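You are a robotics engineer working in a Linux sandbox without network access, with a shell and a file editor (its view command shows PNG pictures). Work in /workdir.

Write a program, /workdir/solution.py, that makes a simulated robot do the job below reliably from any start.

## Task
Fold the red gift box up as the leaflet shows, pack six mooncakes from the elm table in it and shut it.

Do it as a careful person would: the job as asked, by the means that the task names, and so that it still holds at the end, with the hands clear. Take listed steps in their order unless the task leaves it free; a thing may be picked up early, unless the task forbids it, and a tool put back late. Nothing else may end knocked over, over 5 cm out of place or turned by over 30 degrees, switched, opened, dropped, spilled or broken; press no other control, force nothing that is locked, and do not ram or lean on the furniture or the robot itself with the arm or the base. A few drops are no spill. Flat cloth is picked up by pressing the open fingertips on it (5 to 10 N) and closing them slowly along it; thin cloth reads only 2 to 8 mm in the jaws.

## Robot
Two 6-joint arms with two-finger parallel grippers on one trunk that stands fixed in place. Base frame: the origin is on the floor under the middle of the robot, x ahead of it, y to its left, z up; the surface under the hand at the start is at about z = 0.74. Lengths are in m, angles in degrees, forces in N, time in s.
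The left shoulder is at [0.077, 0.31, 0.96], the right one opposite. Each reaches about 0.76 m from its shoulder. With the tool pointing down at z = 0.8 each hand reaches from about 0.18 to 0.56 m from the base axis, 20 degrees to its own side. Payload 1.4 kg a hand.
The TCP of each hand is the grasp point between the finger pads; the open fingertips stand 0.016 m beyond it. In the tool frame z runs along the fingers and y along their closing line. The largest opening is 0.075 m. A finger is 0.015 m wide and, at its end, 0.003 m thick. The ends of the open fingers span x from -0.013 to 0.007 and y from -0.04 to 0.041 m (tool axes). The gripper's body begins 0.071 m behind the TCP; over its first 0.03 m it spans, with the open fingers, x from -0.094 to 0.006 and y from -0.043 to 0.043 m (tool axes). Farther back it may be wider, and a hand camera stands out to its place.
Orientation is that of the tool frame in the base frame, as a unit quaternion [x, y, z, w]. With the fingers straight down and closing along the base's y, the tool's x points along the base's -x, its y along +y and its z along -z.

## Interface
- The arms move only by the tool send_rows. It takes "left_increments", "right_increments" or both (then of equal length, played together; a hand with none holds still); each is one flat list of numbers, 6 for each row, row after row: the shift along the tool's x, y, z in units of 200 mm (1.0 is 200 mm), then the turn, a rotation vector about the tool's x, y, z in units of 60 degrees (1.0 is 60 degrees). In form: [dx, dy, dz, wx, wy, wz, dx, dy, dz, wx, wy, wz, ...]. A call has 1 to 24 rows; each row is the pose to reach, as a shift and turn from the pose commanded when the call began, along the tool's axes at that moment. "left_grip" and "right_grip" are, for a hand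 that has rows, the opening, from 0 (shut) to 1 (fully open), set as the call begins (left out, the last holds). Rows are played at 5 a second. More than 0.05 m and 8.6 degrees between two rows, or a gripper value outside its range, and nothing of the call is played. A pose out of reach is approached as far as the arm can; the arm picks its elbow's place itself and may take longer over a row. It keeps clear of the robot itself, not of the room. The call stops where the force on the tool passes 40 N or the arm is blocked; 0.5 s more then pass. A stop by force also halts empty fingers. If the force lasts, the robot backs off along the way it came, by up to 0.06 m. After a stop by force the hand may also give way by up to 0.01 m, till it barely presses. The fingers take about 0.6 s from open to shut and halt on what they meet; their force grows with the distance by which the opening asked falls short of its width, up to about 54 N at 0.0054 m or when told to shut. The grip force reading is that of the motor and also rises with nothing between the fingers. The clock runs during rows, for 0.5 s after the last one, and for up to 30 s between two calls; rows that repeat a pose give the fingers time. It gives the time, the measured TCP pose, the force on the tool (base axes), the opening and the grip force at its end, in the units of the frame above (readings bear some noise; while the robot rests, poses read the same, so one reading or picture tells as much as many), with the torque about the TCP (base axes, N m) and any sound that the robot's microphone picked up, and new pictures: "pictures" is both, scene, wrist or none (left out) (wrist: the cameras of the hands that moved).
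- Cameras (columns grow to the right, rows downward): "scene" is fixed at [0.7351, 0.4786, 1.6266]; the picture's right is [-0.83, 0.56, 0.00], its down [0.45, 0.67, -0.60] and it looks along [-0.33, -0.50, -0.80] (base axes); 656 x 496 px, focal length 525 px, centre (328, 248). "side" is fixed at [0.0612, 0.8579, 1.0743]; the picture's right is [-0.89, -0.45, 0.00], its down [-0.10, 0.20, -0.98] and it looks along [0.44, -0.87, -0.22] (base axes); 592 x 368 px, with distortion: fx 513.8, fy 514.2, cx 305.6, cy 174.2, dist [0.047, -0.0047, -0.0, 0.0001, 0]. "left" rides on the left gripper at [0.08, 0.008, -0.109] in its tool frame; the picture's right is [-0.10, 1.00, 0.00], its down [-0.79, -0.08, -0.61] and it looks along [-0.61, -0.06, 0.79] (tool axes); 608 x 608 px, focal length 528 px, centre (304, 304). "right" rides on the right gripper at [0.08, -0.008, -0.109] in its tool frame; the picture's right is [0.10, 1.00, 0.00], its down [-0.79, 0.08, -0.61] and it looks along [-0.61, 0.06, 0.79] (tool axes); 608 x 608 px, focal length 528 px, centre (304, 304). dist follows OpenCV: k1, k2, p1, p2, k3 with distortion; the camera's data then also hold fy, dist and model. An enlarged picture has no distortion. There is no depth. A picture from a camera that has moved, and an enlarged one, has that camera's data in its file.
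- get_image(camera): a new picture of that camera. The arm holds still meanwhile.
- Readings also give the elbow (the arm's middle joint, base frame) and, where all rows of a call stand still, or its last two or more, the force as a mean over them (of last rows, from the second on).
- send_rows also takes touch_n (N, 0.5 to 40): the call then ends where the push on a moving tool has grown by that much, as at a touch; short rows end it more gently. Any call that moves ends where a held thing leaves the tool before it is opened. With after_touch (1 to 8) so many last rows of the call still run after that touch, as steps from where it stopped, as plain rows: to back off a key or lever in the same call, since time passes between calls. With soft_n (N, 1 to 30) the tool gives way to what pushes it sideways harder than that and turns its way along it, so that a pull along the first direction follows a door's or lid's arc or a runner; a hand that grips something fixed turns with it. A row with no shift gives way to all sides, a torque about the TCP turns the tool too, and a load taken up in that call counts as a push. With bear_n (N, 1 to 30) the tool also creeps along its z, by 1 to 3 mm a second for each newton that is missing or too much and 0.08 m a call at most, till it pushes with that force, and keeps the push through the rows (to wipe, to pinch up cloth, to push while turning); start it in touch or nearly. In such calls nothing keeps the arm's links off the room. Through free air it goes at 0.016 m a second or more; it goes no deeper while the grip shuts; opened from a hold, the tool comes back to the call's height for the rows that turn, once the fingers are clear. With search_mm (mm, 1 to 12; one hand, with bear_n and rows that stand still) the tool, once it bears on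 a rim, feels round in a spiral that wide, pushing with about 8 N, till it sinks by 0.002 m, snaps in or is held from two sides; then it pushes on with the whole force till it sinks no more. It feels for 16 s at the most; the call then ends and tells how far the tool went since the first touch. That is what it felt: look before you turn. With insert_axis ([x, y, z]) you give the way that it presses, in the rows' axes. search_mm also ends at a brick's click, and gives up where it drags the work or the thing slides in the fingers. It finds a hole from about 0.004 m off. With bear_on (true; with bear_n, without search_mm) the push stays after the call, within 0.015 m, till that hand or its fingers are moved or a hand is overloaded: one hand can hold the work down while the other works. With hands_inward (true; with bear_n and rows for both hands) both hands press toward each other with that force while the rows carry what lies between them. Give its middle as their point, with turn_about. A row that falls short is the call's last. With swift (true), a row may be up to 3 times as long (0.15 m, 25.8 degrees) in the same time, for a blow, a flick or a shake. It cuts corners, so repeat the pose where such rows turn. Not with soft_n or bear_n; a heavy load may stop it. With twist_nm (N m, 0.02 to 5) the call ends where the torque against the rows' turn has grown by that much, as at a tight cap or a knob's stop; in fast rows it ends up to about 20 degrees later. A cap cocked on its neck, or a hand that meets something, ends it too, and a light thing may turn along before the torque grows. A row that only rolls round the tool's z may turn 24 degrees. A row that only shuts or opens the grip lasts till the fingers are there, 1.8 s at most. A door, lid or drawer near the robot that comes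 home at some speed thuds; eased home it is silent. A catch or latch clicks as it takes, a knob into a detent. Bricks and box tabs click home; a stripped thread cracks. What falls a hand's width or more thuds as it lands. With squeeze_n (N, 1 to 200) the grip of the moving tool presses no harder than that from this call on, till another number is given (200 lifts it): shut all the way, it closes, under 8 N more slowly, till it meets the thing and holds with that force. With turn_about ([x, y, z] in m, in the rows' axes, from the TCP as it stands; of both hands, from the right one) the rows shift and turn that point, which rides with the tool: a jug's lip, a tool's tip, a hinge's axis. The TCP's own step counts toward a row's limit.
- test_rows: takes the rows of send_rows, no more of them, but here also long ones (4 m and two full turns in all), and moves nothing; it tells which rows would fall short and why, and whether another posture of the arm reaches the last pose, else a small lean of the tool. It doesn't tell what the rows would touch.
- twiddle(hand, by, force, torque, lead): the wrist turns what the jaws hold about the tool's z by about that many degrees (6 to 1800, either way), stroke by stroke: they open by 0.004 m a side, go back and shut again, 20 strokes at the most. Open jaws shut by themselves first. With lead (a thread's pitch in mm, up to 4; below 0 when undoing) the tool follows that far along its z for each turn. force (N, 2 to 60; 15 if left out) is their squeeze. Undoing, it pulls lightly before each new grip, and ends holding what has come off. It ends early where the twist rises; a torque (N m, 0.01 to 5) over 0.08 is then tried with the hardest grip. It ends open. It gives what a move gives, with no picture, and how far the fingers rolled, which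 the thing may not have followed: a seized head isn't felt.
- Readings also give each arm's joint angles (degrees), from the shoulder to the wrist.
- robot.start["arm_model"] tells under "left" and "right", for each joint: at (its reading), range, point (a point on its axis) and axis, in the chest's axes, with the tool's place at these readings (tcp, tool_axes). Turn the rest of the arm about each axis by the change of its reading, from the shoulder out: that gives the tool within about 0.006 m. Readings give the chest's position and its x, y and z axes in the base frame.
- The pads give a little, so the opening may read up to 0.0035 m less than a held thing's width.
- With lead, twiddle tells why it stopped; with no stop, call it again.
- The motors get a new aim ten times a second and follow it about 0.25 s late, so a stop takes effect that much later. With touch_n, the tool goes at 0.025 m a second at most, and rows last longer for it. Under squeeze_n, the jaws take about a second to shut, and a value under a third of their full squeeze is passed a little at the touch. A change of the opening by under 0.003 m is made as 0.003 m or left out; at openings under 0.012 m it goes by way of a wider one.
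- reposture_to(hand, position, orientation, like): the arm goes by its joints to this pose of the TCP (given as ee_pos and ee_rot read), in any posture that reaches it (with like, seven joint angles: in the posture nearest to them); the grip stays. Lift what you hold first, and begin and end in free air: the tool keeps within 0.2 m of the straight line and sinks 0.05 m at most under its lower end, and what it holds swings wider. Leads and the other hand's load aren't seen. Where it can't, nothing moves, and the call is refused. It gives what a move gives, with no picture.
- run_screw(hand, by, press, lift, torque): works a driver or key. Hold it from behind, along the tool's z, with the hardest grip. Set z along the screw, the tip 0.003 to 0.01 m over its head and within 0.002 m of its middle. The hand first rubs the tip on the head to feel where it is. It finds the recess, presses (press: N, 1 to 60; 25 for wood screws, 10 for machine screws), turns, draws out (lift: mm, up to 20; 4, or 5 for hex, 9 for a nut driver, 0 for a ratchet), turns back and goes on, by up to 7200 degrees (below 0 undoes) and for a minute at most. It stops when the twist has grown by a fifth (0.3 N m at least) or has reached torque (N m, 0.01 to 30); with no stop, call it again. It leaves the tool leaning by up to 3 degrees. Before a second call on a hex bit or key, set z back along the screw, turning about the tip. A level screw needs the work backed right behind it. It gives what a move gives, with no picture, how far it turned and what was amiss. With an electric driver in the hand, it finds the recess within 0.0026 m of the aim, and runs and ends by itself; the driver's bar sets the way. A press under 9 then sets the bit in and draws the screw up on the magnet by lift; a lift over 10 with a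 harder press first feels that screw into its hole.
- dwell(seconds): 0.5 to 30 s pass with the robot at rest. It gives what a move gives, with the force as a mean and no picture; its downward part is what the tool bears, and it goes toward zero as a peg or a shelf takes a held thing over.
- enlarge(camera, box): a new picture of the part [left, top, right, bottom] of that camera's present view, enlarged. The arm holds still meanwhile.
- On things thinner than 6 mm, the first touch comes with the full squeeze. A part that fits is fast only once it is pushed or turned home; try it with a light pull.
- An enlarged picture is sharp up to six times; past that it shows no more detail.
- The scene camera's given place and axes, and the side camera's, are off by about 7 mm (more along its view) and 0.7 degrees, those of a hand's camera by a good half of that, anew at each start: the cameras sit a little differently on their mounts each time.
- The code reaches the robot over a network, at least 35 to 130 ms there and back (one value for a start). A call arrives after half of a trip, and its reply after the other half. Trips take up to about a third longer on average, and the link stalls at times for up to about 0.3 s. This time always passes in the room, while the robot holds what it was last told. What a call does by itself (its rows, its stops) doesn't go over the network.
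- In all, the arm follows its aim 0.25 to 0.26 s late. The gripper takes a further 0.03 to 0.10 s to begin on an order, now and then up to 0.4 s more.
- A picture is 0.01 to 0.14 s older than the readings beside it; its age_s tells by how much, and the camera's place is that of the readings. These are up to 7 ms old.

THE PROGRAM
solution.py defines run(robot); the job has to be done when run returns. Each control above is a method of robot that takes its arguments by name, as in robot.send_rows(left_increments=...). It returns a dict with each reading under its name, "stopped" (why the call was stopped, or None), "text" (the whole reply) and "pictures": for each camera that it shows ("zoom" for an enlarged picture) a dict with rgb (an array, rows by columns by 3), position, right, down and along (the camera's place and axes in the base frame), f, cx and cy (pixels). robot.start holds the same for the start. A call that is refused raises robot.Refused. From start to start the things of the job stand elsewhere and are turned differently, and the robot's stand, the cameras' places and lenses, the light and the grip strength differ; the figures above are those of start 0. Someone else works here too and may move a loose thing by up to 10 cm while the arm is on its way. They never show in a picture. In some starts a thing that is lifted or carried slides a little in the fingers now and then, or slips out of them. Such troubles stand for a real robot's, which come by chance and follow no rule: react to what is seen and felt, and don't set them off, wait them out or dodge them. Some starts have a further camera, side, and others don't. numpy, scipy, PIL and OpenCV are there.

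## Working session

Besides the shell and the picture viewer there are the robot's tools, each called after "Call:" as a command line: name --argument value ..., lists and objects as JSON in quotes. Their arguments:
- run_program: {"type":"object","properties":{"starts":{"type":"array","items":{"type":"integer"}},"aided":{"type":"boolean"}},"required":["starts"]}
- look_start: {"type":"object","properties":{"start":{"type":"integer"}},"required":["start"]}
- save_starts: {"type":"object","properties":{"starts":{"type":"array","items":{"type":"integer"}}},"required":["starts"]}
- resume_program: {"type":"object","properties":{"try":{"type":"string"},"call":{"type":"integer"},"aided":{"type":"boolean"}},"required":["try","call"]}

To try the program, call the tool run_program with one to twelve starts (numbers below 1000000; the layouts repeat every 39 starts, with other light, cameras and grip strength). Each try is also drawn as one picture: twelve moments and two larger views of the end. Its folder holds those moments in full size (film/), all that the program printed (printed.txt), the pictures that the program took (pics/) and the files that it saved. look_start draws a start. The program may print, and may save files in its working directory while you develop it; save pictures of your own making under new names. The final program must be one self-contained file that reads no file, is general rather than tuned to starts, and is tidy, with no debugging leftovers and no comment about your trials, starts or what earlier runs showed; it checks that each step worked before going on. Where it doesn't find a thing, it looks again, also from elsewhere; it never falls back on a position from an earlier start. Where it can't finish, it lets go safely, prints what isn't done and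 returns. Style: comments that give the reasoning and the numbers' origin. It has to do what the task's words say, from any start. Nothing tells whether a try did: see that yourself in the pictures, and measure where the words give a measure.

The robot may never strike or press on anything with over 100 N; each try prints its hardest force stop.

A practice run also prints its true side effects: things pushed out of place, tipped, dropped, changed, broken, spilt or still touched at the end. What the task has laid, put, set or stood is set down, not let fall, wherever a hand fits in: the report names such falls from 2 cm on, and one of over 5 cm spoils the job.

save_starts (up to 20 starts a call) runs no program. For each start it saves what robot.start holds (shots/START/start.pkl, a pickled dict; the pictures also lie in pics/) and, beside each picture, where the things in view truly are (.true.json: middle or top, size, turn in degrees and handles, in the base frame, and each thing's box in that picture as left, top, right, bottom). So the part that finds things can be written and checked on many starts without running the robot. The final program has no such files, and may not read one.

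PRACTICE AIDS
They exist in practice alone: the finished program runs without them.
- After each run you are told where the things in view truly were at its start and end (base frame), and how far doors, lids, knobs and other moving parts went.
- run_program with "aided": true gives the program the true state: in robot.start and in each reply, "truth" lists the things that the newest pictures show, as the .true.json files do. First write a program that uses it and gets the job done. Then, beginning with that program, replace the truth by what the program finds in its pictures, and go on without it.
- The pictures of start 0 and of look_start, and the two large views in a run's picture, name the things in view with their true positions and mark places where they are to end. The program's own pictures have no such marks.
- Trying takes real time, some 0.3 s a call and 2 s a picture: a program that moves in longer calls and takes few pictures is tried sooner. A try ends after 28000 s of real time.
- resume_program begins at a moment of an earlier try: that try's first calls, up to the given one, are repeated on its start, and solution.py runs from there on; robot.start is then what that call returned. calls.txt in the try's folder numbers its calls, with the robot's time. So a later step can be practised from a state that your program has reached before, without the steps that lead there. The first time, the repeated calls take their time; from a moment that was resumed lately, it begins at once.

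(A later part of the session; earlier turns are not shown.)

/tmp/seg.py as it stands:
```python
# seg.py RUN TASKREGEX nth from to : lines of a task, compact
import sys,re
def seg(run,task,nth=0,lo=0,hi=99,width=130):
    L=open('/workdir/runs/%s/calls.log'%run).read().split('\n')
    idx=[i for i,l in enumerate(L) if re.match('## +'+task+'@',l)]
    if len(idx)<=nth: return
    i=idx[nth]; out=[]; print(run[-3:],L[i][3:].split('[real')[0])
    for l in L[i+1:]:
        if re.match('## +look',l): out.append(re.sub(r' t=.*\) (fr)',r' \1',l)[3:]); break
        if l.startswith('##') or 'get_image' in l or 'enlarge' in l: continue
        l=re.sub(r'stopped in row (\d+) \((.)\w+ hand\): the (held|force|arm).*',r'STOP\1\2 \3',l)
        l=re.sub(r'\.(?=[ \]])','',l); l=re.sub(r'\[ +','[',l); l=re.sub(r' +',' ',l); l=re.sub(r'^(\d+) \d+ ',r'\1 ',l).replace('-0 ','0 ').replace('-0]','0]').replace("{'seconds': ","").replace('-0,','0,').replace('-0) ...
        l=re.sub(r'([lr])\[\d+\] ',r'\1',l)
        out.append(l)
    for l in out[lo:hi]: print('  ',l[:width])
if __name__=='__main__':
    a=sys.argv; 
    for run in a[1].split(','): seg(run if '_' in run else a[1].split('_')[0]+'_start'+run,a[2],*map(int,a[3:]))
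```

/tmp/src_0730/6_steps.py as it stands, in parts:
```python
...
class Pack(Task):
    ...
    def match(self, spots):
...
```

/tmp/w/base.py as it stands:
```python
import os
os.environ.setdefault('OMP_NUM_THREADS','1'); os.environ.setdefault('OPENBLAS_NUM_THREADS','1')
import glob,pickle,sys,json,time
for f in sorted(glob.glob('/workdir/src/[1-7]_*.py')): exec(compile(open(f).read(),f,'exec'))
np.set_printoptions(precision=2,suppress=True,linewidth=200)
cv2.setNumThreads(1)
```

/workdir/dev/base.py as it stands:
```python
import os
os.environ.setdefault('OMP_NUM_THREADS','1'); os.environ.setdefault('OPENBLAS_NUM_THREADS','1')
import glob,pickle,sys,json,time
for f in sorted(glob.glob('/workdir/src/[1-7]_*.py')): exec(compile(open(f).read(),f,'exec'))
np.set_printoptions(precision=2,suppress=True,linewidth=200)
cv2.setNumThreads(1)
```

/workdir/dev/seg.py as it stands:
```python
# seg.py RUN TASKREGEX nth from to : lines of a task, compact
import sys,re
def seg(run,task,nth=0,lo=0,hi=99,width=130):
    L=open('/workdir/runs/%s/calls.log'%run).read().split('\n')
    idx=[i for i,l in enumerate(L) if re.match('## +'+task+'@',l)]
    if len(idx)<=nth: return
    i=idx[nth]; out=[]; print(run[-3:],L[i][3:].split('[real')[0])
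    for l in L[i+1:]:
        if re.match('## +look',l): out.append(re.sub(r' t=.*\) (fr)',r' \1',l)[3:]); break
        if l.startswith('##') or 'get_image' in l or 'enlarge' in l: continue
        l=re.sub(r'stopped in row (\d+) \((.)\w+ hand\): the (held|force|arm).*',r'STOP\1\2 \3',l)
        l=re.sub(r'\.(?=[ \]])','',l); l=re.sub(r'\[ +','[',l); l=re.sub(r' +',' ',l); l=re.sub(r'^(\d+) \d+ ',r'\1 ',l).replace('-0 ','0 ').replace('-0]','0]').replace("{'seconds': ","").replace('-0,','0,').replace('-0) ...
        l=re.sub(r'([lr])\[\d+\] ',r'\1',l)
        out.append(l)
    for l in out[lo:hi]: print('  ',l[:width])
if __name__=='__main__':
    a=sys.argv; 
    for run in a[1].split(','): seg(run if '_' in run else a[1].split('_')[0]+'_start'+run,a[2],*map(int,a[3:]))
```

```bash
cd /workdir; python3 dev/seg.py 100_start65 RollFront 0 0 70 135; python3 dev/seg.py 100_start65 RaiseSides 0 0 8 150
```

```text
t65 RollFront@240 0.71 left (0, -1) (0.058, 30, 270, 180)  
   241 l[2 -150 82] w44.8 F[1 0 0] r[2 59 75] w59.8 F[0 0 0] B(2,-2,0) 
   243 r[-1 58 3] w59.8 F[-1 0 16] B(2,-2,0) 
   245 l[0 -126 29] w44.8 F[0 -1 1] B(1,-3,0) fr26 
   246 l[2 -61 46] w45.1 F[1 -7 1] B(1,-3,0) fr91 feN94 feF92 
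   247 l[2 -58 42] w45.0 F[0 -6 2] B(1,-3,0) 
   248 l[2 -58 41] w42.4 F[0 -6 2] B(1,-3,0) ri70 
   249 l[2 -56 37] w42.2 F[1 -6 3] B(1,-3,0) ri83 in4 
   250 l[2 -57 35] w37.9 F[-1 -5 4] B(1,-2,0) ri86 
   251 l[2 -56 31] w37.6 F[2 -6 5] B(1,-2,0) ri95 in8 
   252 l[2 -56 31] w35.6 F[0 -6 7] B(1,-2,0) ri97 
   253 l[2 -57 27] w34.9 F[1 -7 10] B(1,-2,0) ri99 in15 
   254 l[3 -58 24] w32.5 F[-1 -5 12] B(1,-2,0) in23 feN92 
   255 l[2 -58 13] w32.4 F[1 -4 9] B(1,-2,0) in40 
   256 l[2 -58 2] w32.6 F[0 -4 7] B(1,-2,0) in45 feN90 feF90 
   257 l[2 -58 3] w32.2 F[0 -4 5] B(1,-2,0) 
   258 l[0 -59 4] w32.8 F[3 -3 0] B(0,0,-1) fr84 in103 ri31 STOP4l held
   259 l[0 -58 3] w32.6 F[5 -5 3] r[-1 59 3] w59.8 F[-2 0 18] B(0,0,-1) 
   260 l[0 -58 3] w30.2 F[0 -1 2] B(0,0,-1) fr86 in124 ri10 
   261 l[0 -58 3] w30.0 F[0 -2 3] B(0,0,-1) 
   262 l[0 -58 3] w29.9 F[1 -1 3] B(0,0,-1) in126 ri8 
   263 l[0 -58 3] w29.8 F[1 -3 2] B(0,0,-1) 
   264 l[0 -58 3] w29.8 F[1 -2 3] B(0,1,-1) in127 ri7 
   265 l[-1 -60 3] w29.8 F[-3 0 1] B(0,0,-1) 
   266 l[-1 -60 3] w29.4 F[1 -2 2] B(0,0,-1) in130 ri4 
   267 l[-1 -60 3] w29.3 F[1 -1 1] B(0,1,-1) 
   268 l[-1 -60 3] w29.2 F[0 0 2] B(0,1,-1) 
   269 l[-1 -60 3] w29.2 F[1 -1 1] B(0,1,-1) in131 ri3 
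   270 l[-1 -60 3] w29.2 F[1 -1 1] B(0,1,-1) 
   271 l[-1 -62 3] w29.0 F[-2 3 0] B(1,0,0) 
   272 l[-1 -62 3] w29.0 F[-3 2 1] B(1,0,0) 
   273 l[-1 -62 3] w29.0 F[-3 1 0] B(1,0,0) 
   274 l[-1 -62 3] w29.0 F[-2 2 0] B(1,0,0) 
   275 l[-1 -62 3] w28.9 F[-2 2 1] B(1,0,0) in133 
   276 l[-1 -62 3] w28.9 F[-1 1 0] B(1,0,0) 
   277 l[-1 -62 3] w28.9 F[-2 2 1] B(1,0,0) 
   278 l[-1 -63 3] w29.4 F[-3 2 1] B(1,0,0) in129 ri6 
   279 l[-1 -63 3] w28.8 F[-1 2 0] B(1,0,0) in134 ri1 
   280 l[-1 -63 4] w28.8 F[-3 3 -6] B(1,0,0) 
   281 l[0 -63 8] w30.1 F[0 2 -4] B(1,0,0 t2) fr84 in124 ri11 ba2 
   282 l[0 -63 9] w30.7 F[-1 1 -3] B(1,0,0 t2) in120 ri14 
   283 l[0 -61 7] w30.6 F[2 -1 -1] B(1,0,0 t2) 
   284 l[0 -62 5] w28.7 F[-1 0 -3] B(2,0,0 t1) fr86 in135 ri0 
   285 l[0 -63 3] w28.7 F[-3 2 0] B(1,0,0) ba0 
   286 l[0 -63 3] w29.2 F[-1 1 0] B(1,0,0) in131 ri4 
   287 l[0 -63 3] w28.7 F[-2 3 0] B(2,0,0) in134 ri0 
   288 l[1 -64 5] w28.7 F[0 3 -7] B(2,-1,0 t1) 
   289 l[1 -64 7] w29.4 F[0 2 -5] B(2,-1,0 t1) in130 ri5 
   290 l[1 -63 13] w31.4 F[-2 3 -4] B(2,-1,0 t3) fr83 in116 ri18 ba3 
   291 l[1 -61 11] w31.3 F[2 -1 -3] B(2,-1,0 t3) 
   292 l[2 -63 6] w28.6 F[1 0 -1] B(3,-2,0 t1) fr86 in135 ri-1 ba1 
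   293 l[1 -64 4] w28.6 F[2 1 -1] B(3,-2,0 t1) 
   294 l[1 -64 4] w28.8 F[0 1 -1] B(3,-2,0) 
   295 l[2 -64 4] w28.6 F[2 0 -1] B(3,-2,0) 
   296 l[2 -65 6] w28.6 F[1 2 -7] B(3,-2,0 t1) 
   297 l[2 -65 7] w28.9 F[0 3 -7] B(3,-2,0 t1) in132 ri2 
   298 l[2 -64 11] w31.0 F[1 2 -3] B(3,-2,0 t3) fr83 in117 ri17 ba3 
   299 l[3 -62 10] w31.0 F[2 0 -1] B(3,-2,0 t3) 
   300 l[3 -64 5] w28.6 F[1 0 -2] B(3,-2,1 t1) fr86 in135 ri-1 ba1 
   301 l[3 -65 8] w29.2 F[-1 4 -5] B(3,-2,1 t2) in130 ri5 
   302 l[4 -65 32] w31.8 F[-2 6 -13] B(4,-6,1 t11) fr82 in122 ri8 ba11 
   303 l[5 -66 29] w31.3 F[-3 5 -10] B(4,-6,1 t10) in126 ri5 
   304 l[3 -70 7] w28.6 F[2 0 3] B(4,-7,1 t2) fr87 in136 ri-1 ba2 
   305 dwell 1} fr87 in136 ba2 feN89 feF89 beN87 beF85
   306 l[5 -69 26] w30.0 F[-3 8 -15] B(5,-8,1 t8) fr84 in131 ri1 ba8 
   307 r[5 58 67] w59.8 F[-1 -1 0] B(8,-10,0 t3) fr86 in135 ri0 ba-1 
   308 r[6 60 62] w67.7 F[2 0 0] B(8,-10,0 t3) 
   309 r[6 86 112] w67.7 F[1 0 -1] B(8,-10,0 t3) 
   310 l[6 -70 56] w38.2 F[0 -1 1] B(6,-1,0 t10) in102 fr60 ri18 feF88 feN88 ba4 
   311 l[5 -70 111] w38.2 F[5 -3 -1] B(6,-3,0 t18) fr53 feN85 
   312 l[163 -278 242] w75.0 F[0 0 0] r[100 221 242] w74.6 F[-3 -1 1] B(7,-10,-1) ba0 
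t65 RaiseSides@20 0.59 left ((30, 30), 74, 0.03, -30, 1) (0.045, 35, 270, 0)  
   21 l[115 -34 56] w70.0 F[1 -1 0] r[-103 44 56] w0.0 F[1 1 0] B(5,-1,0) 
   23 r[-105 46 4] w0.0 F[0 0 17] B(5,-1,0) 
   25 l[114 -33 -2] w70.0 F[1 0 3] B(5,0,0) 
   26 l[103 -32 -2] w70.3 F[5 0 1] B(5,0,0) 
   27 l[109 -32 -1] w60.4 F[2 -1 1] B(6,-1,0) STOP2r force
   28 r[-107 43 9] w24.0 F[0 0 1] B(6,-1,0) 
   29 r[-106 80 51] w24.0 F[-2 -1 0] B(6,-1,0) 
   30 l[106 -32 -1] w68.5 F[1 0 0] B(6,-1,0) 
```

```bash
cd /workdir; python3 dev/seg.py 100_start65 RollFront 1 2 30 110; for s in 63 64 67 68 70 72 76 77 92; do python3 dev/seg.py 100_start$s RollFront 0 0 70 200 | python3 -c "
import sys,re
L=sys.stdin.read().split('\n'); out=[]
for l in L[1:]:
    m=re.match(r'\s*\d+ l\[(\S+) (\S+) (\S+) ?\] w(\S+) F\[(\S+) (\S+) (\S+) ?\](.*)',l)
    if m and float(m[3])<30 and float(m[4])<36 or m and 'click' in l:
        tag=''.join(re.findall(r'\b((?:ri|in)\d+)',m[8]))+('*' if 'click' in l else '')+''.join(re.findall(r' (t\d+)\)',l))
        out.append('z%s/w%s%s'%(m[3],m[4],tag and ':'+tag))
print(L[0][:42],' '.join(out))"; done
```

```text
t65 RollFront@315 0.44 left (20, -1) (0.058, 42, 270, 0)  
   320 l[0 -125 32] w45.0 F[2 -1 1] B(1,-1,0) 
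   321 l[4 -62 46] w45.4 F[1 -8 0] B(1,-1,0) ri23 fr91 feN91 feF90 
   322 l[4 -58 42] w45.4 F[1 -7 2] B(1,-1,0) 
   323 l[3 -59 41] w42.6 F[0 -6 2] B(1,-1,0) 
   324 l[3 -56 35] w42.5 F[1 -5 2] B(1,-1,0) 
   325 l[3 -58 33] w36.0 F[0 -5 0] B(1,-1,0) ri30 in83 
   326 l[4 -56 29] w36.0 F[1 -5 4] B(1,-1,0) ri35 in86 
   327 l[3 -57 28] w33.4 F[1 -6 3] B(1,-1,0) in88 
   328 l[3 -57 21] w33.4 F[0 -5 4] B(1,-1,0) in94 ri43 
   329 l[3 -58 19] w31.7 F[0 -4 4] B(1,0,0) in97 fr87 feN89 
   330 l[4 -58 5] w31.7 F[0 -4 3] B(1,0,0) fr89 
   331 l[4 -59 5] w31.1 F[1 -4 3] B(1,0,0) in100 fr88 
   332 l[3 -60 5] w31.1 F[1 -1 3] B(1,0,0) 
   333 l[2 -63 5] w23.2 F[0 -2 1] B(1,0,0) in110 ri46 
   334 l[1 -63 5] w25.2 F[-1 1 2] B(1,0,0) in106 ri48 
   335 l[1 -65 5] w19.3 F[1 -2 1] B(1,0,0) in112 fr89 ri51 
   336 l[0 -68 6] w19.2 F[-1 2 -1] B(1,0,0) 
   337 l[0 -70 5] w13.2 F[0 0 2] B(1,0,0) in117 ri56 
   338 l[0 -70 5] w13.2 F[-1 1 1] B(1,0,0) 
   339 l[0 -71 5] w8.6 F[-1 0 0] B(1,0,0) in120 ri59 
   340 l[0 -69 6] w14.0 F[-1 0 0] B(1,0,0) in114 
   341 l[1 -69 19] w14.0 F[0 1 -3] B(1,0,0 t2) ri57 ba2 
   342 l[2 -70 19] w9.1 F[-3 3 0] B(1,0,0 t2) in120 ri59 
   343 l[2 -70 19] w9.1 F[-2 1 0] B(1,0,0 t2) 
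   344 l[3 -71 14] w8.8 F[-1 1 -1] B(1,0,0) ba0 
   345 l[3 -71 13] w8.8 F[1 -1 1] B(1,0,0) 
   346 l[2 -69 14] w14.2 F[1 -1 1] B(1,0,0) in113 
   347 l[2 -70 13] w14.2 F[1 -1 3] B(1,0,0) 
t63 RollFront@257 0.34 left (20, -1) (0.05 z27/w34.4:in22 z28/w31.8:in24 z24/w32.2:in28 z18/w32.2:in36 z5/w32.0:in46 z6/w29.8:in52 z6/w29.4 z5/w29.3 z6/w25.3:in58 z6/w25.2 z6/w21.4:in73ri88 z6/w21.4 z6/w21.2 z6/w21.1 z6/w21.1 z6/w20.8:in76ri86 z6/w14.2:in100ri72 z6/w14.2 z6/w12.0:in105ri70 z6/w14.4 z24/w14.4 z24/w9.5:in108 z24/w9.4 z23/w9.4 z22/w9.4 z19/w9.5 z9/w9.8 z11/w9.8 z11/w13.8 z7/w13.8 z7/w8.9:ri72 z7/w13.9:in98ri81* z25/w25.9
t64 RollFront@249 0.52 left (0, -1) (0.058 z29/w35.2:ri97 z26/w34.4:ri99in16 z25/w32.8:in18 z23/w32.0:in22 z18/w32.0:in31 z0/w32.0:in46 z1/w31.6 z2/w31.6 z4/w23.4:in68ri92 z2/w23.4 z2/w23.2 z4/w19.2:in107ri70 z2/w19.2 z2/w19.2 z2/w13.2 z2/w13.2 z2/w9.0:in109 z2/w14.0 z23/w14.0 z23/w9.0 z23/w9.0 z22/w9.0 z19/w9.2:ri81in100* z22/w9.2 z21/w14.4:in98 z25/w26.4
t67 RollFront@193 0.36 left (0, -1) (0.058 z27/w34.9:ri99in15 z23/w32.6:in24 z14/w32.6:in38 z2/w32.6:in44 z3/w32.6 z3/w32.3 z6/w25.3:in67ri90 z4/w25.3:in64ri92 z5/w25.0 z4/w25.3 z4/w20.8:in76ri86 z4/w20.8 z4/w13.8:in102ri71 z4/w13.8 z4/w9.0:in109 z4/w14.1:in98ri81* z21/w25.9
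t68 RollFront@225 0.49 left (0, -1) (0.058 z27/w35.0:ri99in18 z27/w32.7:in24t1 z21/w32.7:in29 z2/w32.7:in45 z3/w32.3 z3/w32.3 z4/w23.8:in66ri93 z3/w23.8 z3/w23.8 z4/w20.8:in78ri86 z3/w20.5 z4/w12.9:in97ri82 z4/w12.9 z22/w25.7
t70 RollFront@182 0.28 left (20, -1) (0.05 z28/w34.9:ri99in19 z23/w32.3:in29 z4/w32.6:in45 z5/w32.0 z6/w32.0 z6/w25.3:in66ri91 z6/w25.3 z6/w25.3 z8/w11.2:in106ri70 z5/w19.2 z5/w19.2 z5/w13.4 z5/w13.4 z6/w8.6:ri75 z6/w13.8:in98ri81* z24/w25.6
t72 RollFront@226 0.57 left (0, -1) (0.058 z26/w35.0:ri99in19 z22/w32.5:in29 z19/w32.5:in33 z3/w32.5:in45 z3/w32.2 z3/w32.2 z6/w23.8:in68ri91 z5/w23.8:in66ri93 z5/w23.8 z5/w21.3:in74ri88 z5/w21.3 z5/w21.0 z5/w21.0:in76 z4/w20.7:ri86 z4/w20.7 z4/w13.2:in98ri81 z4/w13.2 z24/w26.0
t76 RollFront@193 0.25 left (20, -1) (0.05 z29/w35.2:ri99in18 z21/w32.7:in34 z5/w32.9:in44 z5/w32.2 z5/w31.7:in46 z6/w25.3:in69ri88 z6/w25.3 z6/w25.3 z6/w20.7:in77ri86 z6/w20.7 z6/w14.0:in101ri72 z6/w13.8 z6/w9.9:in109ri70 z6/w14.0 z25/w14.0 z25/w9.0:in110 z25/w9.2 z24/w9.2:ri72in108 z22/w9.2:ri80in100* z24/w9.2 z22/w14.3:in98 z24/w26.2
t77 RollFront@226 0.45 left (0, -1) (0.058 z27/w34.2:in17 z26/w32.4:in20 z17/w31.8:in36 z2/w31.8:in46 z2/w31.5 z3/w31.5 z3/w25.2:in58 z3/w25.2 z4/w20.1:in80ri84 z4/w19.8 z4/w12.9:in98ri81 z4/w12.9 z22/w25.8
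t92 RollFront@265 0.45 left (20, -1) (0.05 z27/w34.1:in17 z26/w31.7:ri99 z20/w32.0:in30 z2/w31.8:in46 z3/w31.9 z4/w31.9 z5/w25.7:in69ri87 z4/w25.7 z4/w25.7 z5/w20.1:in81ri83 z5/w20.1 z6/w14.5:in99ri73 z6/w14.4 z5/w8.8:in109 z4/w13.8:ri70 z23/w13.8 z24/w8.9:in110 z24/w8.9 z22/w8.9 z21/w8.9 z19/w9.1:ri78in102 z17/w9.1:ri80in100* z22/w9.1 z22/w14.1:in98 z24/w26.1
```

```bash
cd /workdir; cut -c1-220 runs/100_start64/out.txt | grep -v "held thing\|^   call" | sed 's/ t=.*s B/ B/; s/\[real.*//' | sed -n 3,24p; grep "## glance" runs/100_start64/calls.log | sed -n 3,10p | cut -c1-200; python3 dev/seg.py 100_start64 sF 0 0 12 150
```

```text
  look@47 B(0.462,0.034,145) ba2 sN52 sF31 | err(7,9,-0.2)   cakes 6+0
sN@47 0.93 right (-0.045, 20, -1)   
  look@60 B(0.463,0.037,145) ba2 sN86 sF31 feN-8 beN-8 | err(8,10,-0.3)   cakes 6+0
sF@60 0.50 right (0.045, -35, 1)   
  TROUBLE@68 the right jaws don't hold what they should in ['do:1818', 'take_side:1648', 'pinch:1239']
  look@74 B(0.442,0.047,139) sN86 sF21 feN-8 beN-8 | err(7,11,-0.8)   cakes 6+0
Carry@74 1.03 left (('side', 1), 0, 0, 1)  -> (0.39,0.00,164) 
  look@85 B(0.391,0.001,163) sN86 sF21 feN-8 beN-8 | err(12,7,-0.5)   cakes 6+0
sF@85 0.63 left (0, 35, -1)   
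  TROUBLE@87 the box isn't where it was in ['do:1817', 'approach:1540', 'g:2716']
  look@93 B(0.391,0.001,163) sN86 sF21 feN-8 beN-8 | err(12,7,-0.5)   cakes 4+0
sF@96 0.45 left (-0.045, 0, 1)   
  TROUBLE@98 the box isn't where it was in ['do:1817', 'approach:1540', 'g:2716']
  look@103 B(0.389,0.000,164) sN86 sF21 feN-8 beN-8 | err(12,6,-0.3)   cakes 3+0
sF@106 0.51 left (-0.045, 20, -1)   
  TROUBLE@108 the box isn't where it was in ['do:1817', 'approach:1540', 'g:2716']
  look@113 B(0.389,0.000,164) sN86 sF21 feN-8 beN-8 | err(12,7,-0.4)   cakes 3+0
Carry@116 1.04 right (('side', 1), 0, 0, -1)  -> (0.39,0.03,172) 
  look@127 B(0.392,0.027,171) sN86 sF21 feN-8 beN-8 | err(12,5,-0.9)   cakes 6+0
sF@127 0.72 left (0, 20, -1)   
  look@143 B(0.402,0.022,171) ba2 sN86 sF90 feN-8 feF-20 beN-8 beF-21 | err(13,6,-0.3)   cakes 6+0
Carry@143 1.05 right (('side', 1), 0, 0, -1)  -> (0.42,0.00,180) 
## glance ('right',) err(8,9,-0.3)   (np.float64(47.81304636208169), np.float64(51.004933696196225))
## glance ('right',) err(8,10,-0.2)   (np.float64(58.27687400785634), np.float64(62.439547390859545))
## glance ('left',) err(7,11,-0.8)   (np.float64(23.64086620443898), np.float64(24.74872140865299))
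## glance ('left',) err(12,7,-0.5)  the box isn't where it was (np.float64(9.625730056278003), np.float64(64.04188308505589))
## glance ('left',) err(12,7,-0.5)  the box isn't where it was (np.float64(0.0), np.float64(34.488080353525184))
## glance ('left',) err(12,6,-0.3)  the box isn't where it was (np.float64(6.592016349470989), np.float64(44.770377333935926))
## glance ('right',) err(12,7,-0.2)   (np.float64(29.78691775273995), np.float64(33.829967975917114))
## glance ('left',) err(9,7,-0.7)   (np.float64(38.48224514947656), np.float64(40.23358821922807))
t64 sF@60 0.50 right (0.045, -35, 1)   
   61 r[-117 45 68] w66.0 F[0 1 0] B(-7,-10,0) sF26 
   63 r[-119 45 4] w66.0 F[-1 -2 8] B(-8,-10,0) 
   64 r[-112 46 2] w40.0 F[-1 0 11] B(-7,-10,0) 
   65 r[-116 39 20] w18.0 F[1 0 1] B(3,-14,0) STOP3r held
   66 r[-109 51 2] w20.8 F[-1 0 13] B(4,-12,-1 t13) sF13 ba4 
   67 r[-103 51 2] w9.6 F[0 0 12] B(4,-12,-1 t12) 
   68 r[-100 51 2] w0.0 F[-1 -1 11] B(3,-13,-1 t12) 
   69 r[-110 48 6] w23.8 F[-1 2 3] B(5,-13,-1 t11) 
   70 r[-94 89 42] w24.0 F[0 -2 0] B(15,-6,-5) sF21 ba1 
   71 r[-2 354 242] w75.0 F[0 0 0] B(15,-6,-5) 
     look@74 t=134 v3 0.8s B(0.442,0.047,139) sN86 sF21 feN-8 beN-8 | err(7,11,-0.8)   cakes 6+0
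```

```bash
cd /workdir; python3 dev/replay.py 100_start64 85 87 98 2>&1 | cut -c1-250
```

```text
85 Carry before sN85 sF20 feN-9 beN-9 
 after sN86 sF20 feN-9 beN-9 
 truth sN86 sF21 feN-8 beN-8
87 ('side', -1) before sN86 sF20 feN-9 beN-9 
 after sN86 sF20 feN-9 beN-9 
 truth sN86 sF21 feN-8 beN-8
98 ('side', -1) before sN86 sF20 feN-9 beN-9 
 after sN86 sF20 feN-9 beN-9 
 truth sN86 sF21 feN-8 beN-8
```

View /workdir/view/a.png

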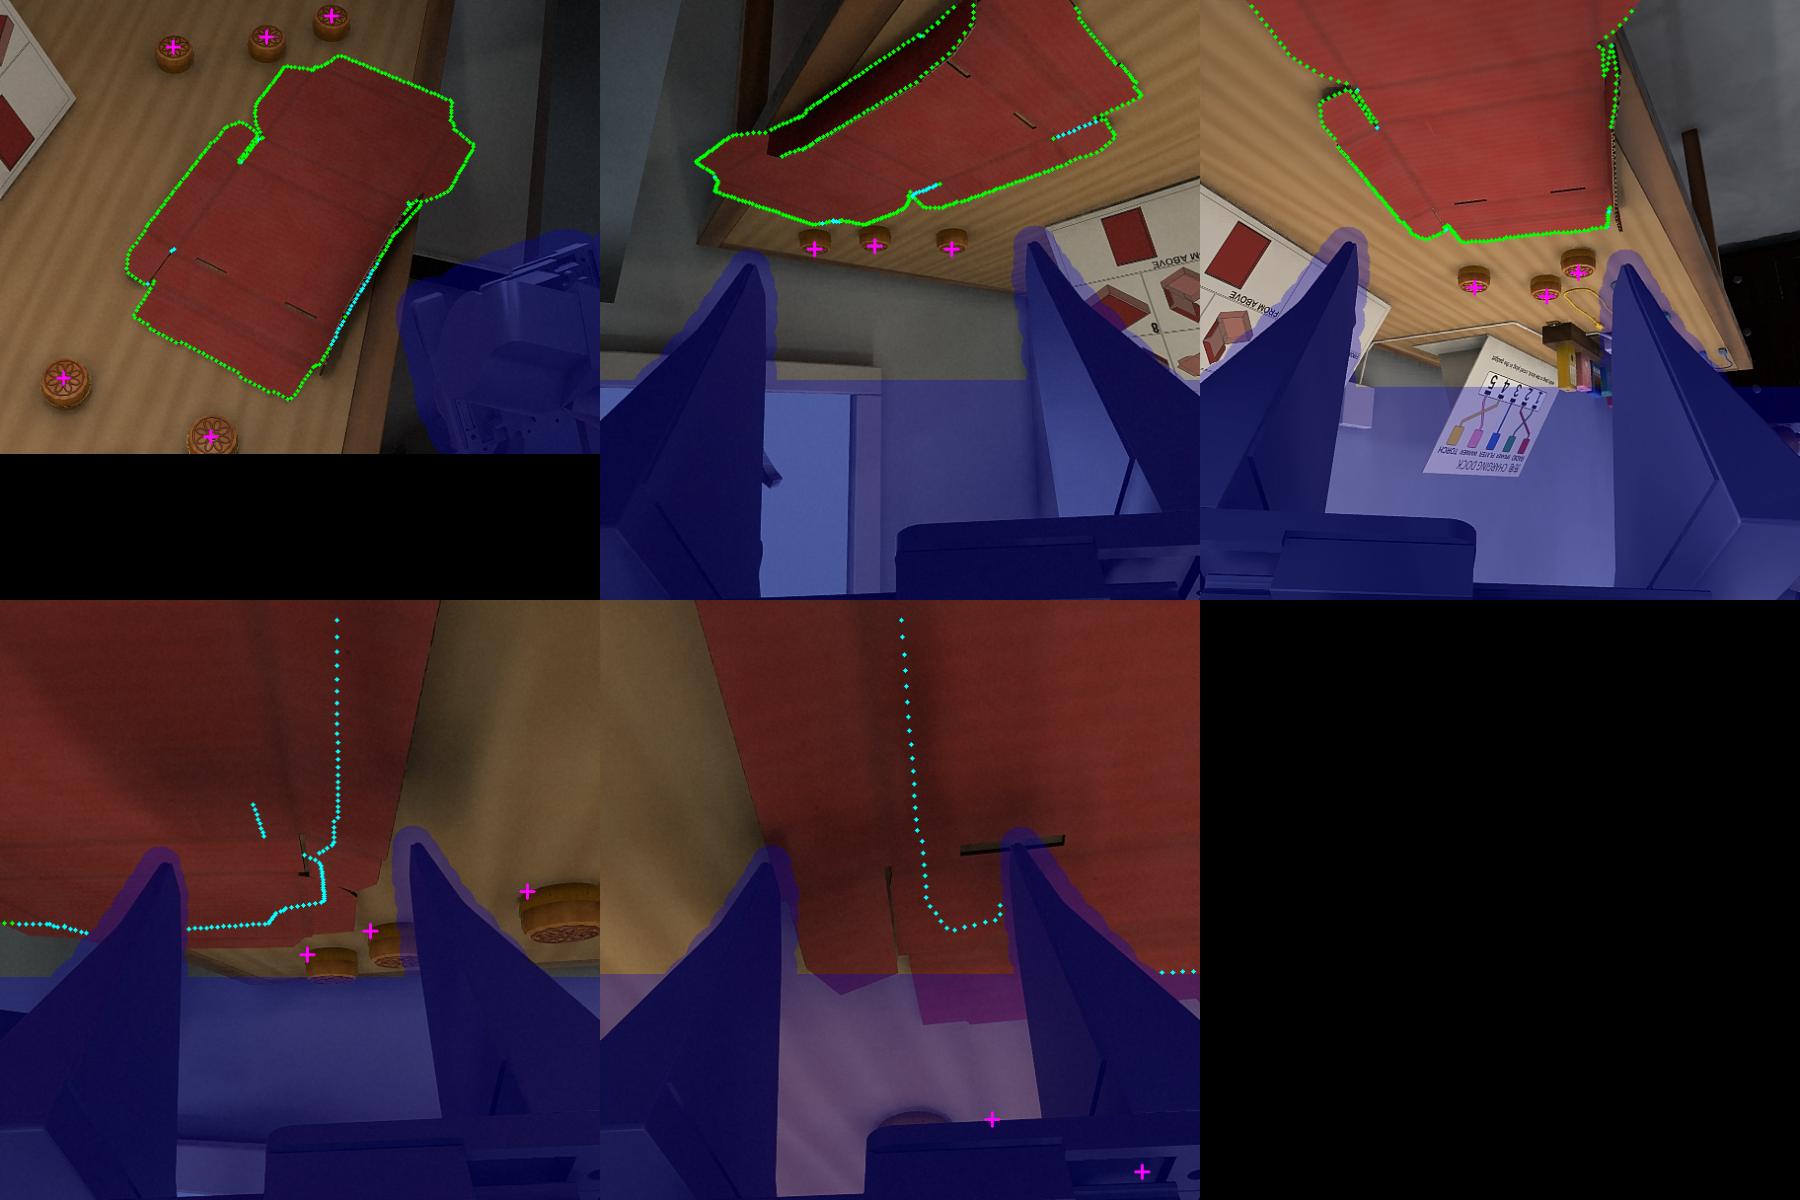

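```bash
cd /workdir; sed -n '/^class Belief/,/def discover/p' src/4_sight.py | head -230
```

```text
class Belief:
    """One Gaussian over the arms' errors, the cameras' mounts, the box's pose and its creases (in radians)."""

    # Creases that are sought together, and the angles that they can have.
    GROUPS = ([{("side", s): (-5, 110)} for s in (NEAR, FAR)]
              + [{(ear, s): (-35, 115)} for ear in ("front ear", "back ear") for s in (NEAR, FAR)]
              + [{"front": (-5, 95), "rim": (-5, 100), "inner": (-10, 115)}, {"back": (-5, 95), "lid": (-15, 100)}]
              + [{("wing", s): (-20, 115)} for s in (NEAR, FAR)] + [{"flap": (-20, 115)}])
    TOUCHED, LEFT_ALONE = 6, 2.5

    def __init__(self):
        # The task gives the cameras' errors; a joint's zero, sag and play add up to its 2 to 6 degrees.
        spreads = {"scene": [0.008, 0.008, 0.015, 0.012, 0.012, 0.012],
                   "box": [0.1, 0.1, 0.0003, 0.002, 0.002, 0.5], "folds": [0.004] * len(CREASES)}
        for side in SIDES:
            spreads[side, "zero"] = np.radians([1.0, 0.7, 0.7, 2.5, 2.5, 3.5])
            spreads[side, "sag"] = np.radians([0, 0.04, 0.05, 0.15, 0.15, 0])
            spreads[side, "play"] = np.radians([0.15, 0.2, 0.15, 0.2, 0.25, 0.25])
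            spreads[side, "base"] = [0.005, 0.005, 0.002, 0.004, 0.006, 0]
            spreads[side, "mount"] = [0.004, 0.004, 0.008, 0.007, 0.007, 0.007]
        ends = np.cumsum([len(v) for v in spreads.values()])
        self.part = {key: np.arange(end - len(v), end) for (key, v), end in zip(spreads.items(), ends)}
        self.spread = np.concatenate(list(spreads.values())) + 1e-7
        self.x, self.P = np.zeros(ends[-1]), np.diag(self.spread ** 2)
        self["box"] = [0.45, 0, TABLE, 0, 0, np.pi]
        for side in SIDES:
            self[side, "sag"] = np.radians([0, 0.04, 0.05, 0.12, 0.1, 0])
        # By how many degrees each crease may have changed since the last look; 0 if it is flat or locked.
        self.doubt = dict.fromkeys(CREASES, 0)
        self.locked = False

    def __getitem__(self, key):
        return self.x[self.part[key]]

    def __setitem__(self, key, value):
        self.x[self.part[key]] = value

    def renew(self, key, value):
        """Forget all about these unknowns but that they are near a value."""
        index = self.part[key]
        self.x[index] = value
        self.P[index, :] = self.P[:, index] = 0
        self.P[index, index] = self.spread[index] ** 2

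    def loosen(self, way, share=0.0):
        """The box may have moved by so much, and its creases by such a share of their doubt."""
        index = np.r_[self.part["box"][[0, 1, 5]], self.part["folds"]]
        self.P[index, index] += np.square(np.r_[way, way, way / 0.15, share * np.radians(list(self.doubt.values()))])

    @property
    def box(self):
        x, y, z, pitch, roll, yaw = self["box"]
        return nudge(np.array([x, y, z, pitch, roll, 0])) @ pose(turn(Z, np.degrees(yaw)))

    @box.setter
    def box(self, B):
        self["box"] = [*B[:2, 3], TABLE, 0, 0, np.radians(yaw_of(B))]

    @property
    def folds(self):
        return dict(zip(CREASES, np.degrees(self["folds"]).tolist()))

    def expect(self, folds):
        self["folds"] = np.radians(list({**self.folds, **folds}.values()))
        self.suspect(folds)

    def suspect(self, creases):
        self.doubt.update(dict.fromkeys(creases, self.TOUCHED))

    def lock(self):
        self.expect(LOCKED)
        self.locked, index = True, self.part["folds"][[CREASES.index(name) for name in LOCKED]]
        self.P[index, :] = self.P[:, index] = 0
        self.P[index, index] = self.spread[index] ** 2
        self.doubt.update(dict.fromkeys(LOCKED, 0))

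    def motions(self):
        return self.box @ fold(np.degrees(self["folds"]))

    def joint_errors(self, hand, q):
        """True minus read joint angles."""
        side = hand.side
        return np.degrees(self[side, "zero"] + self[side, "play"] + self[side, "sag"] * hand.chain.weight_torques(q))

    def camera(self, view):
        """A picture's true camera pose, and as twists (v, w) how each unknown moves it."""
        twists = np.zeros((len(self.x), 6))
        if view.hand:
            side, chain, q = view.hand.side, view.hand.chain, view.hand.q
            key = side, "mount"
            T, p, a = chain.forward(q + self.joint_errors(view.hand, q))
            T = nudge(self[side, "base"]) @ T @ view.mount @ nudge(self[key])
            twists[self.part[side, "base"]] = np.eye(6)
            for name, gain in (("zero", 1), ("play", 1), ("sag", chain.weight_torques(q)[:, None])):
                twists[self.part[side, name]] = gain * np.hstack([cross(p, a), a])
        else:
            key, T = "scene", view.given @ nudge(self["scene"])
        axes = T[:3, :3].T
        twists[self.part[key]] = np.block([[axes, 0 * axes], [cross(T[:3, 3], axes), axes]])
        return T, twists

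    def admit(self, view):
        """Mask the arms out of a new picture. A hand's camera has moved, so its play is new."""
        if view.hand:
            self.renew((view.hand.side, "play"), 0)
        camera = self.camera(view)[0]
        for hand in view.hands:
            centres = body_centres(hand.chain, hand.q + self.joint_errors(hand, hand.q), hand.width)
            centres = apply(nudge(self[hand.side, "base"]), centres)
            if hand is view.hand:
                count = 2 * len(FINGER)
                view.mask(camera, centres[:count], RADII[:count] + 4 * MM)
                view.free[int(view.project(view.mount, [0.012, 0, -0.045])[1]):] = 0  # the palm
            else:
                view.mask(camera, centres, RADII + 14 * MM)
        return view

    def solve(self, measure, prior, rounds):
        """Gauss-Newton from the present mean; measure() gives weighted residuals and slopes."""
        scale = np.outer(self.spread, self.spread)
        information = np.linalg.inv(self.P / scale)
        for _ in range(rounds):
            r, J = measure()
            J = J * self.spread
            H = information + J.T @ J
            self.x = self.x - self.spread * np.linalg.solve(H, J.T @ r + information @ ((self.x - prior) / self.spread))
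        return np.linalg.inv(H) * scale

    def see_fingertips(self, views):
        """Tie a hand's camera to its open fingers, which stand out in the mean of several pictures."""
        view, brightness = views[0], np.mean([np.exp(view.bright) for view in views], 0)
        key = view.hand.side, "mount"
        tips = np.array([APEX * [1, s, 1] + s * view.hand.width / 2 * Y for s in (1, -1)])
        found = [finger_apex(brightness, p) for p in view.project(view.mount, tips)]
        if found[0] is None or found[1] is None:
            return False

        def residuals(six):
            return (view.project(view.mount @ nudge(six), tips) - found).ravel() / 0.6

        def measure():
            r, J = residuals(self[key]), np.zeros((4, len(self.x)))
            J[:, self.part[key]] = np.transpose([residuals(self[key] + 1e-6 * e) - r for e in np.eye(6)]) / 1e-6
            return r, J

        prior = self.x.copy()
        P = self.solve(measure, prior, 3)
        fits = abs(residuals(self[key])).max() < 2.5
        self.x, self.P = (self.x, P) if fits else (prior, self.P)
        return fits

    def slopes(self, view, flat, panels, normals):
        """Pixels of points of the blank, and how each unknown moves them along image normals."""
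        camera, twists = self.camera(view)
        motions = self.motions()
        points = apply(motions[panels], flat)
        local = apply(inverse(camera), points)
        pull = np.hstack([normals, -(normals * local[:, :2]).sum(1, keepdims=True) / local[:, 2:]])
        pull = (pull * view.f / local[:, 2:]) @ camera[:3, :3].T
        wrench = np.hstack([pull, cross(points, pull)])
        J = -wrench @ twists.T
        J[:, self.part["box"]] = np.hstack([pull, cross(points - self.box[:3, 3], pull)])
        axes = rotate(motions[1:], [PANELS[name][2] for name in CREASES])
        pivots = apply(motions[1:], [PANELS[name][1] for name in CREASES])
        J[:, self.part["folds"]] = wrench @ np.hstack([cross(pivots, axes), axes]).T * CARRIES[:, panels].T
        return view.pixels(local), J

    def refine(self, views, reaches=(0.005, 0.003, 0.002), first=None):
        """Fit all unknowns to the edges nearest to the expected ones (as if the box stood at `first`)."""
        prior = self.x.copy()
        for reach in reaches:
            motions = self.motions() if first is None else first @ inverse(self.box) @ self.motions()
            first, matches = None, []
            for view in views:
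                camera = self.camera(view)[0]
                flat, points, tangents, shown = card_edges(camera[:3, 3], motions, slice(None))
                pixels, normals, weight, scale = view.trace(apply(inverse(camera), points), tangents @ camera[:3, :3])
                use = np.flatnonzero(shown & (weight > 0.3))
                steps = np.outer(reach * scale[use] + 1, np.linspace(-1, 1, 25))
                line = pixels[use, None] + steps[..., None] * normals[use, None]
                over, free = sample(view.red, line) - RED, sample(view.free, line) > 0.99
                a, b = over[:, :-1], over[:, 1:]
                offsets = steps[:, :-1] + np.diff(steps) * a / np.maximum(a - b, 1e-6)
                offsets = np.where((a > 0) & (b <= 0) & free[:, :-1] & free[:, 1:], offsets, np.inf)
                offset = offsets[np.arange(len(use)), abs(offsets).argmin(1)]
                use, offset = use[np.isfinite(offset)], offset[np.isfinite(offset)]
                matches.append((view, flat[use], RIM_PANEL[use], normals[use],
                                pixels[use] + offset[:, None] * normals[use], scale[use]))

            def measure():
                rows = []
                for view, flat, panels, normals, found, scale in matches:
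                    pixels, J = self.slopes(view, flat, panels, normals)
                    r = ((pixels - found) * normals).sum(1)
                    # Neighbouring points err alike, so each counts for little; far-off ones for less.
                    noise = (1 + 0.4 * reach * scale) * np.sqrt(1 + (r / (0.3 + 0.3 * reach * scale)) ** 2)
                    rows.append(np.column_stack([r, J]) / noise[:, None])
                rows = np.vstack(rows)
                return rows[:, 0], rows[:, 1:]

            P = self.solve(measure, prior, 3)
        self.P = P

    def support(self, views, tolerance=0.003):
        """For each panel, the number of its edge points that are seen and that should be."""
        seen, due = np.zeros((2, len(NAMES)))
        for view in views:
            camera = self.camera(view)[0]
            _, points, tangents, shown = card_edges(camera[:3, 3], self.motions(), slice(None))
            value, weight = view.agreement(apply(inverse(camera), points), tangents @ camera[:3, :3], tolerance)
            seen += np.bincount(RIM_PANEL, shown * weight * value, len(NAMES))
            due += np.bincount(RIM_PANEL, shown * weight, len(NAMES))
        return seen, due

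    def seek_box(self, views, way, angle, count):
        """The best pose for the box as it is folded, up to so far from the expected one."""
        sets = []
        for view in views:
            camera = self.camera(view)[0]
            _, points, tangents, shown = card_edges(camera[:3, 3], self.motions(), slice(None, None, 2))
            sets.append((view, inverse(camera), apply(inverse(self.box), points[shown]), tangents[shown] @ self.box[:3, :3]))
        guess = np.array([*self.box[:2, 3], yaw_of(self.box)])

        def score(tries, tolerance):
            total = -0.02 * length((tries - guess) / [0.001, 0.001, 0.4]) * (way < 0.05)
            for (view, back, points, tangents), part in itertools.product(sets, range(0, len(tries), 1000)):
                T = back @ on_table(*tries[part:part + 1000].T)
                value, weight = view.agreement(spread(T, points), tangents @ T[:, :3, :3].swapaxes(1, 2),
                                               tolerance * np.clip(way / 0.06, 0.7, 1.7))
                total[part:part + 1000] += ((value - 0.25) * weight).sum(1)
```

```bash
cd /workdir; cat dev/replay.py | head -50; sed -n '/^BLOCKS\|^PRIOR\|^LAYOUT\|^PARTS\|^SIGMA/,/^$/p' src/4_sight.py | head -40
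```

```text
exec(open('/workdir/dev/base.py').read())
def sn(n): return n if isinstance(n,str) else ''.join(w[0] for w in n[0].split())+'NF'[n[1]<0]
AB={n:(n[:2] if isinstance(n,str) else sn(n)) for n in CREASES}
def fs(f): return ' '.join('%s%.0f'%(AB[n],f[n]) for n in CREASES if abs(f.get(n,0))>1.5)
def load(path):
    d=pickle.load(open(path,'rb')); start=d['start']; chest=pose(np.transpose(start["chest axes"]),start["chest position"])
    ch={s:Chain(start['arm_model'][s],chest) for s in SIDES}; views=[]
    for r in d['views']:
        hands={s:Hand(s,ch[s],start) for s in SIDES}
        for s in SIDES: vars(hands[s]).update(r['hands'][s])
        v=View(dict(r['picture'],rgb=cv2.imdecode(r['png'],1)),hands,r['name']); v.raw=r; views.append(v)
    def belief(k):
        b=Belief(); b.x,b.P=(a.copy() for a in d[k]); return b
    room=Room(); vars(room).update(d['room'])
    return d,views,belief('before'),belief('after'),room
def draw(b,v,scale=1,room=None,crop=False):
    img=cv2.resize(v.rgb[...,::-1],None,fx=scale,fy=scale); cam=b.camera(v)[0]
    m=cv2.resize(v.free,None,fx=scale,fy=scale,interpolation=cv2.INTER_NEAREST)==0; img[m]=(img[m]*.7+np.array([60,0,0])).astype(np.uint8)
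    _,pts,tg,shown=card_edges(cam[:3,3],b.motions(),slice(None))
    val,w=v.agreement(apply(inverse(cam),pts),tg@cam[:3,:3],.003)
    for p,s,a,ww in zip(v.project(cam,pts),shown,val,w):
        if s and ww>0 and abs(p).max()<2000: cv2.circle(img,tuple(((p+.5)*scale-.5).round().astype(int).tolist()),2,(0,255,0) if a>.4 else (255,255,0),-1)
    if room:
        for c in room.all_cakes(b.box):
            p=v.project(cam,c)
            if abs(p).max()<2000: cv2.drawMarker(img,tuple((p*scale).astype(int).tolist()),(255,0,255),cv2.MARKER_CROSS,14,2)
    return img
def sheet(imgs,name,cols=3,size=600):
    imgs=[cv2.resize(i,None,fx=size/max(i.shape[:2]),fy=size/max(i.shape[:2]),interpolation=cv2.INTER_AREA) for i in imgs]
    imgs=[np.pad(i,((0,size-i.shape[0]),(0,size-i.shape[1]),(0,0))) for i in imgs]; imgs+=[0*imgs[0]]*(-len(imgs)%cols)
    cv2.imwrite('/workdir/view/'+name,np.vstack([np.hstack(imgs[k:k+cols]) for k in range(0,len(imgs),cols)]))
def find(run,n): return glob.glob('/workdir/runs/%s/rec/%04d_*'%(run,int(n)))[0]
if __name__=='__main__':
    imgs=[]
    for n in sys.argv[2:]:
        d,views,b0,b1,room=load(find(sys.argv[1],n)); print(n,d['task'],'before',fs(b0.folds),'\n after',fs(b1.folds),'\n truth',fs(views[-1].raw['truth']['now']))
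        for v in views:
            x=b1.x.copy(),b1.P.copy(); b1.admit(v); b1.x,b1.P=x
            imgs.append(draw(b1,v,1,room))
    sheet(imgs,'a.png',min(3,len(imgs)))
```

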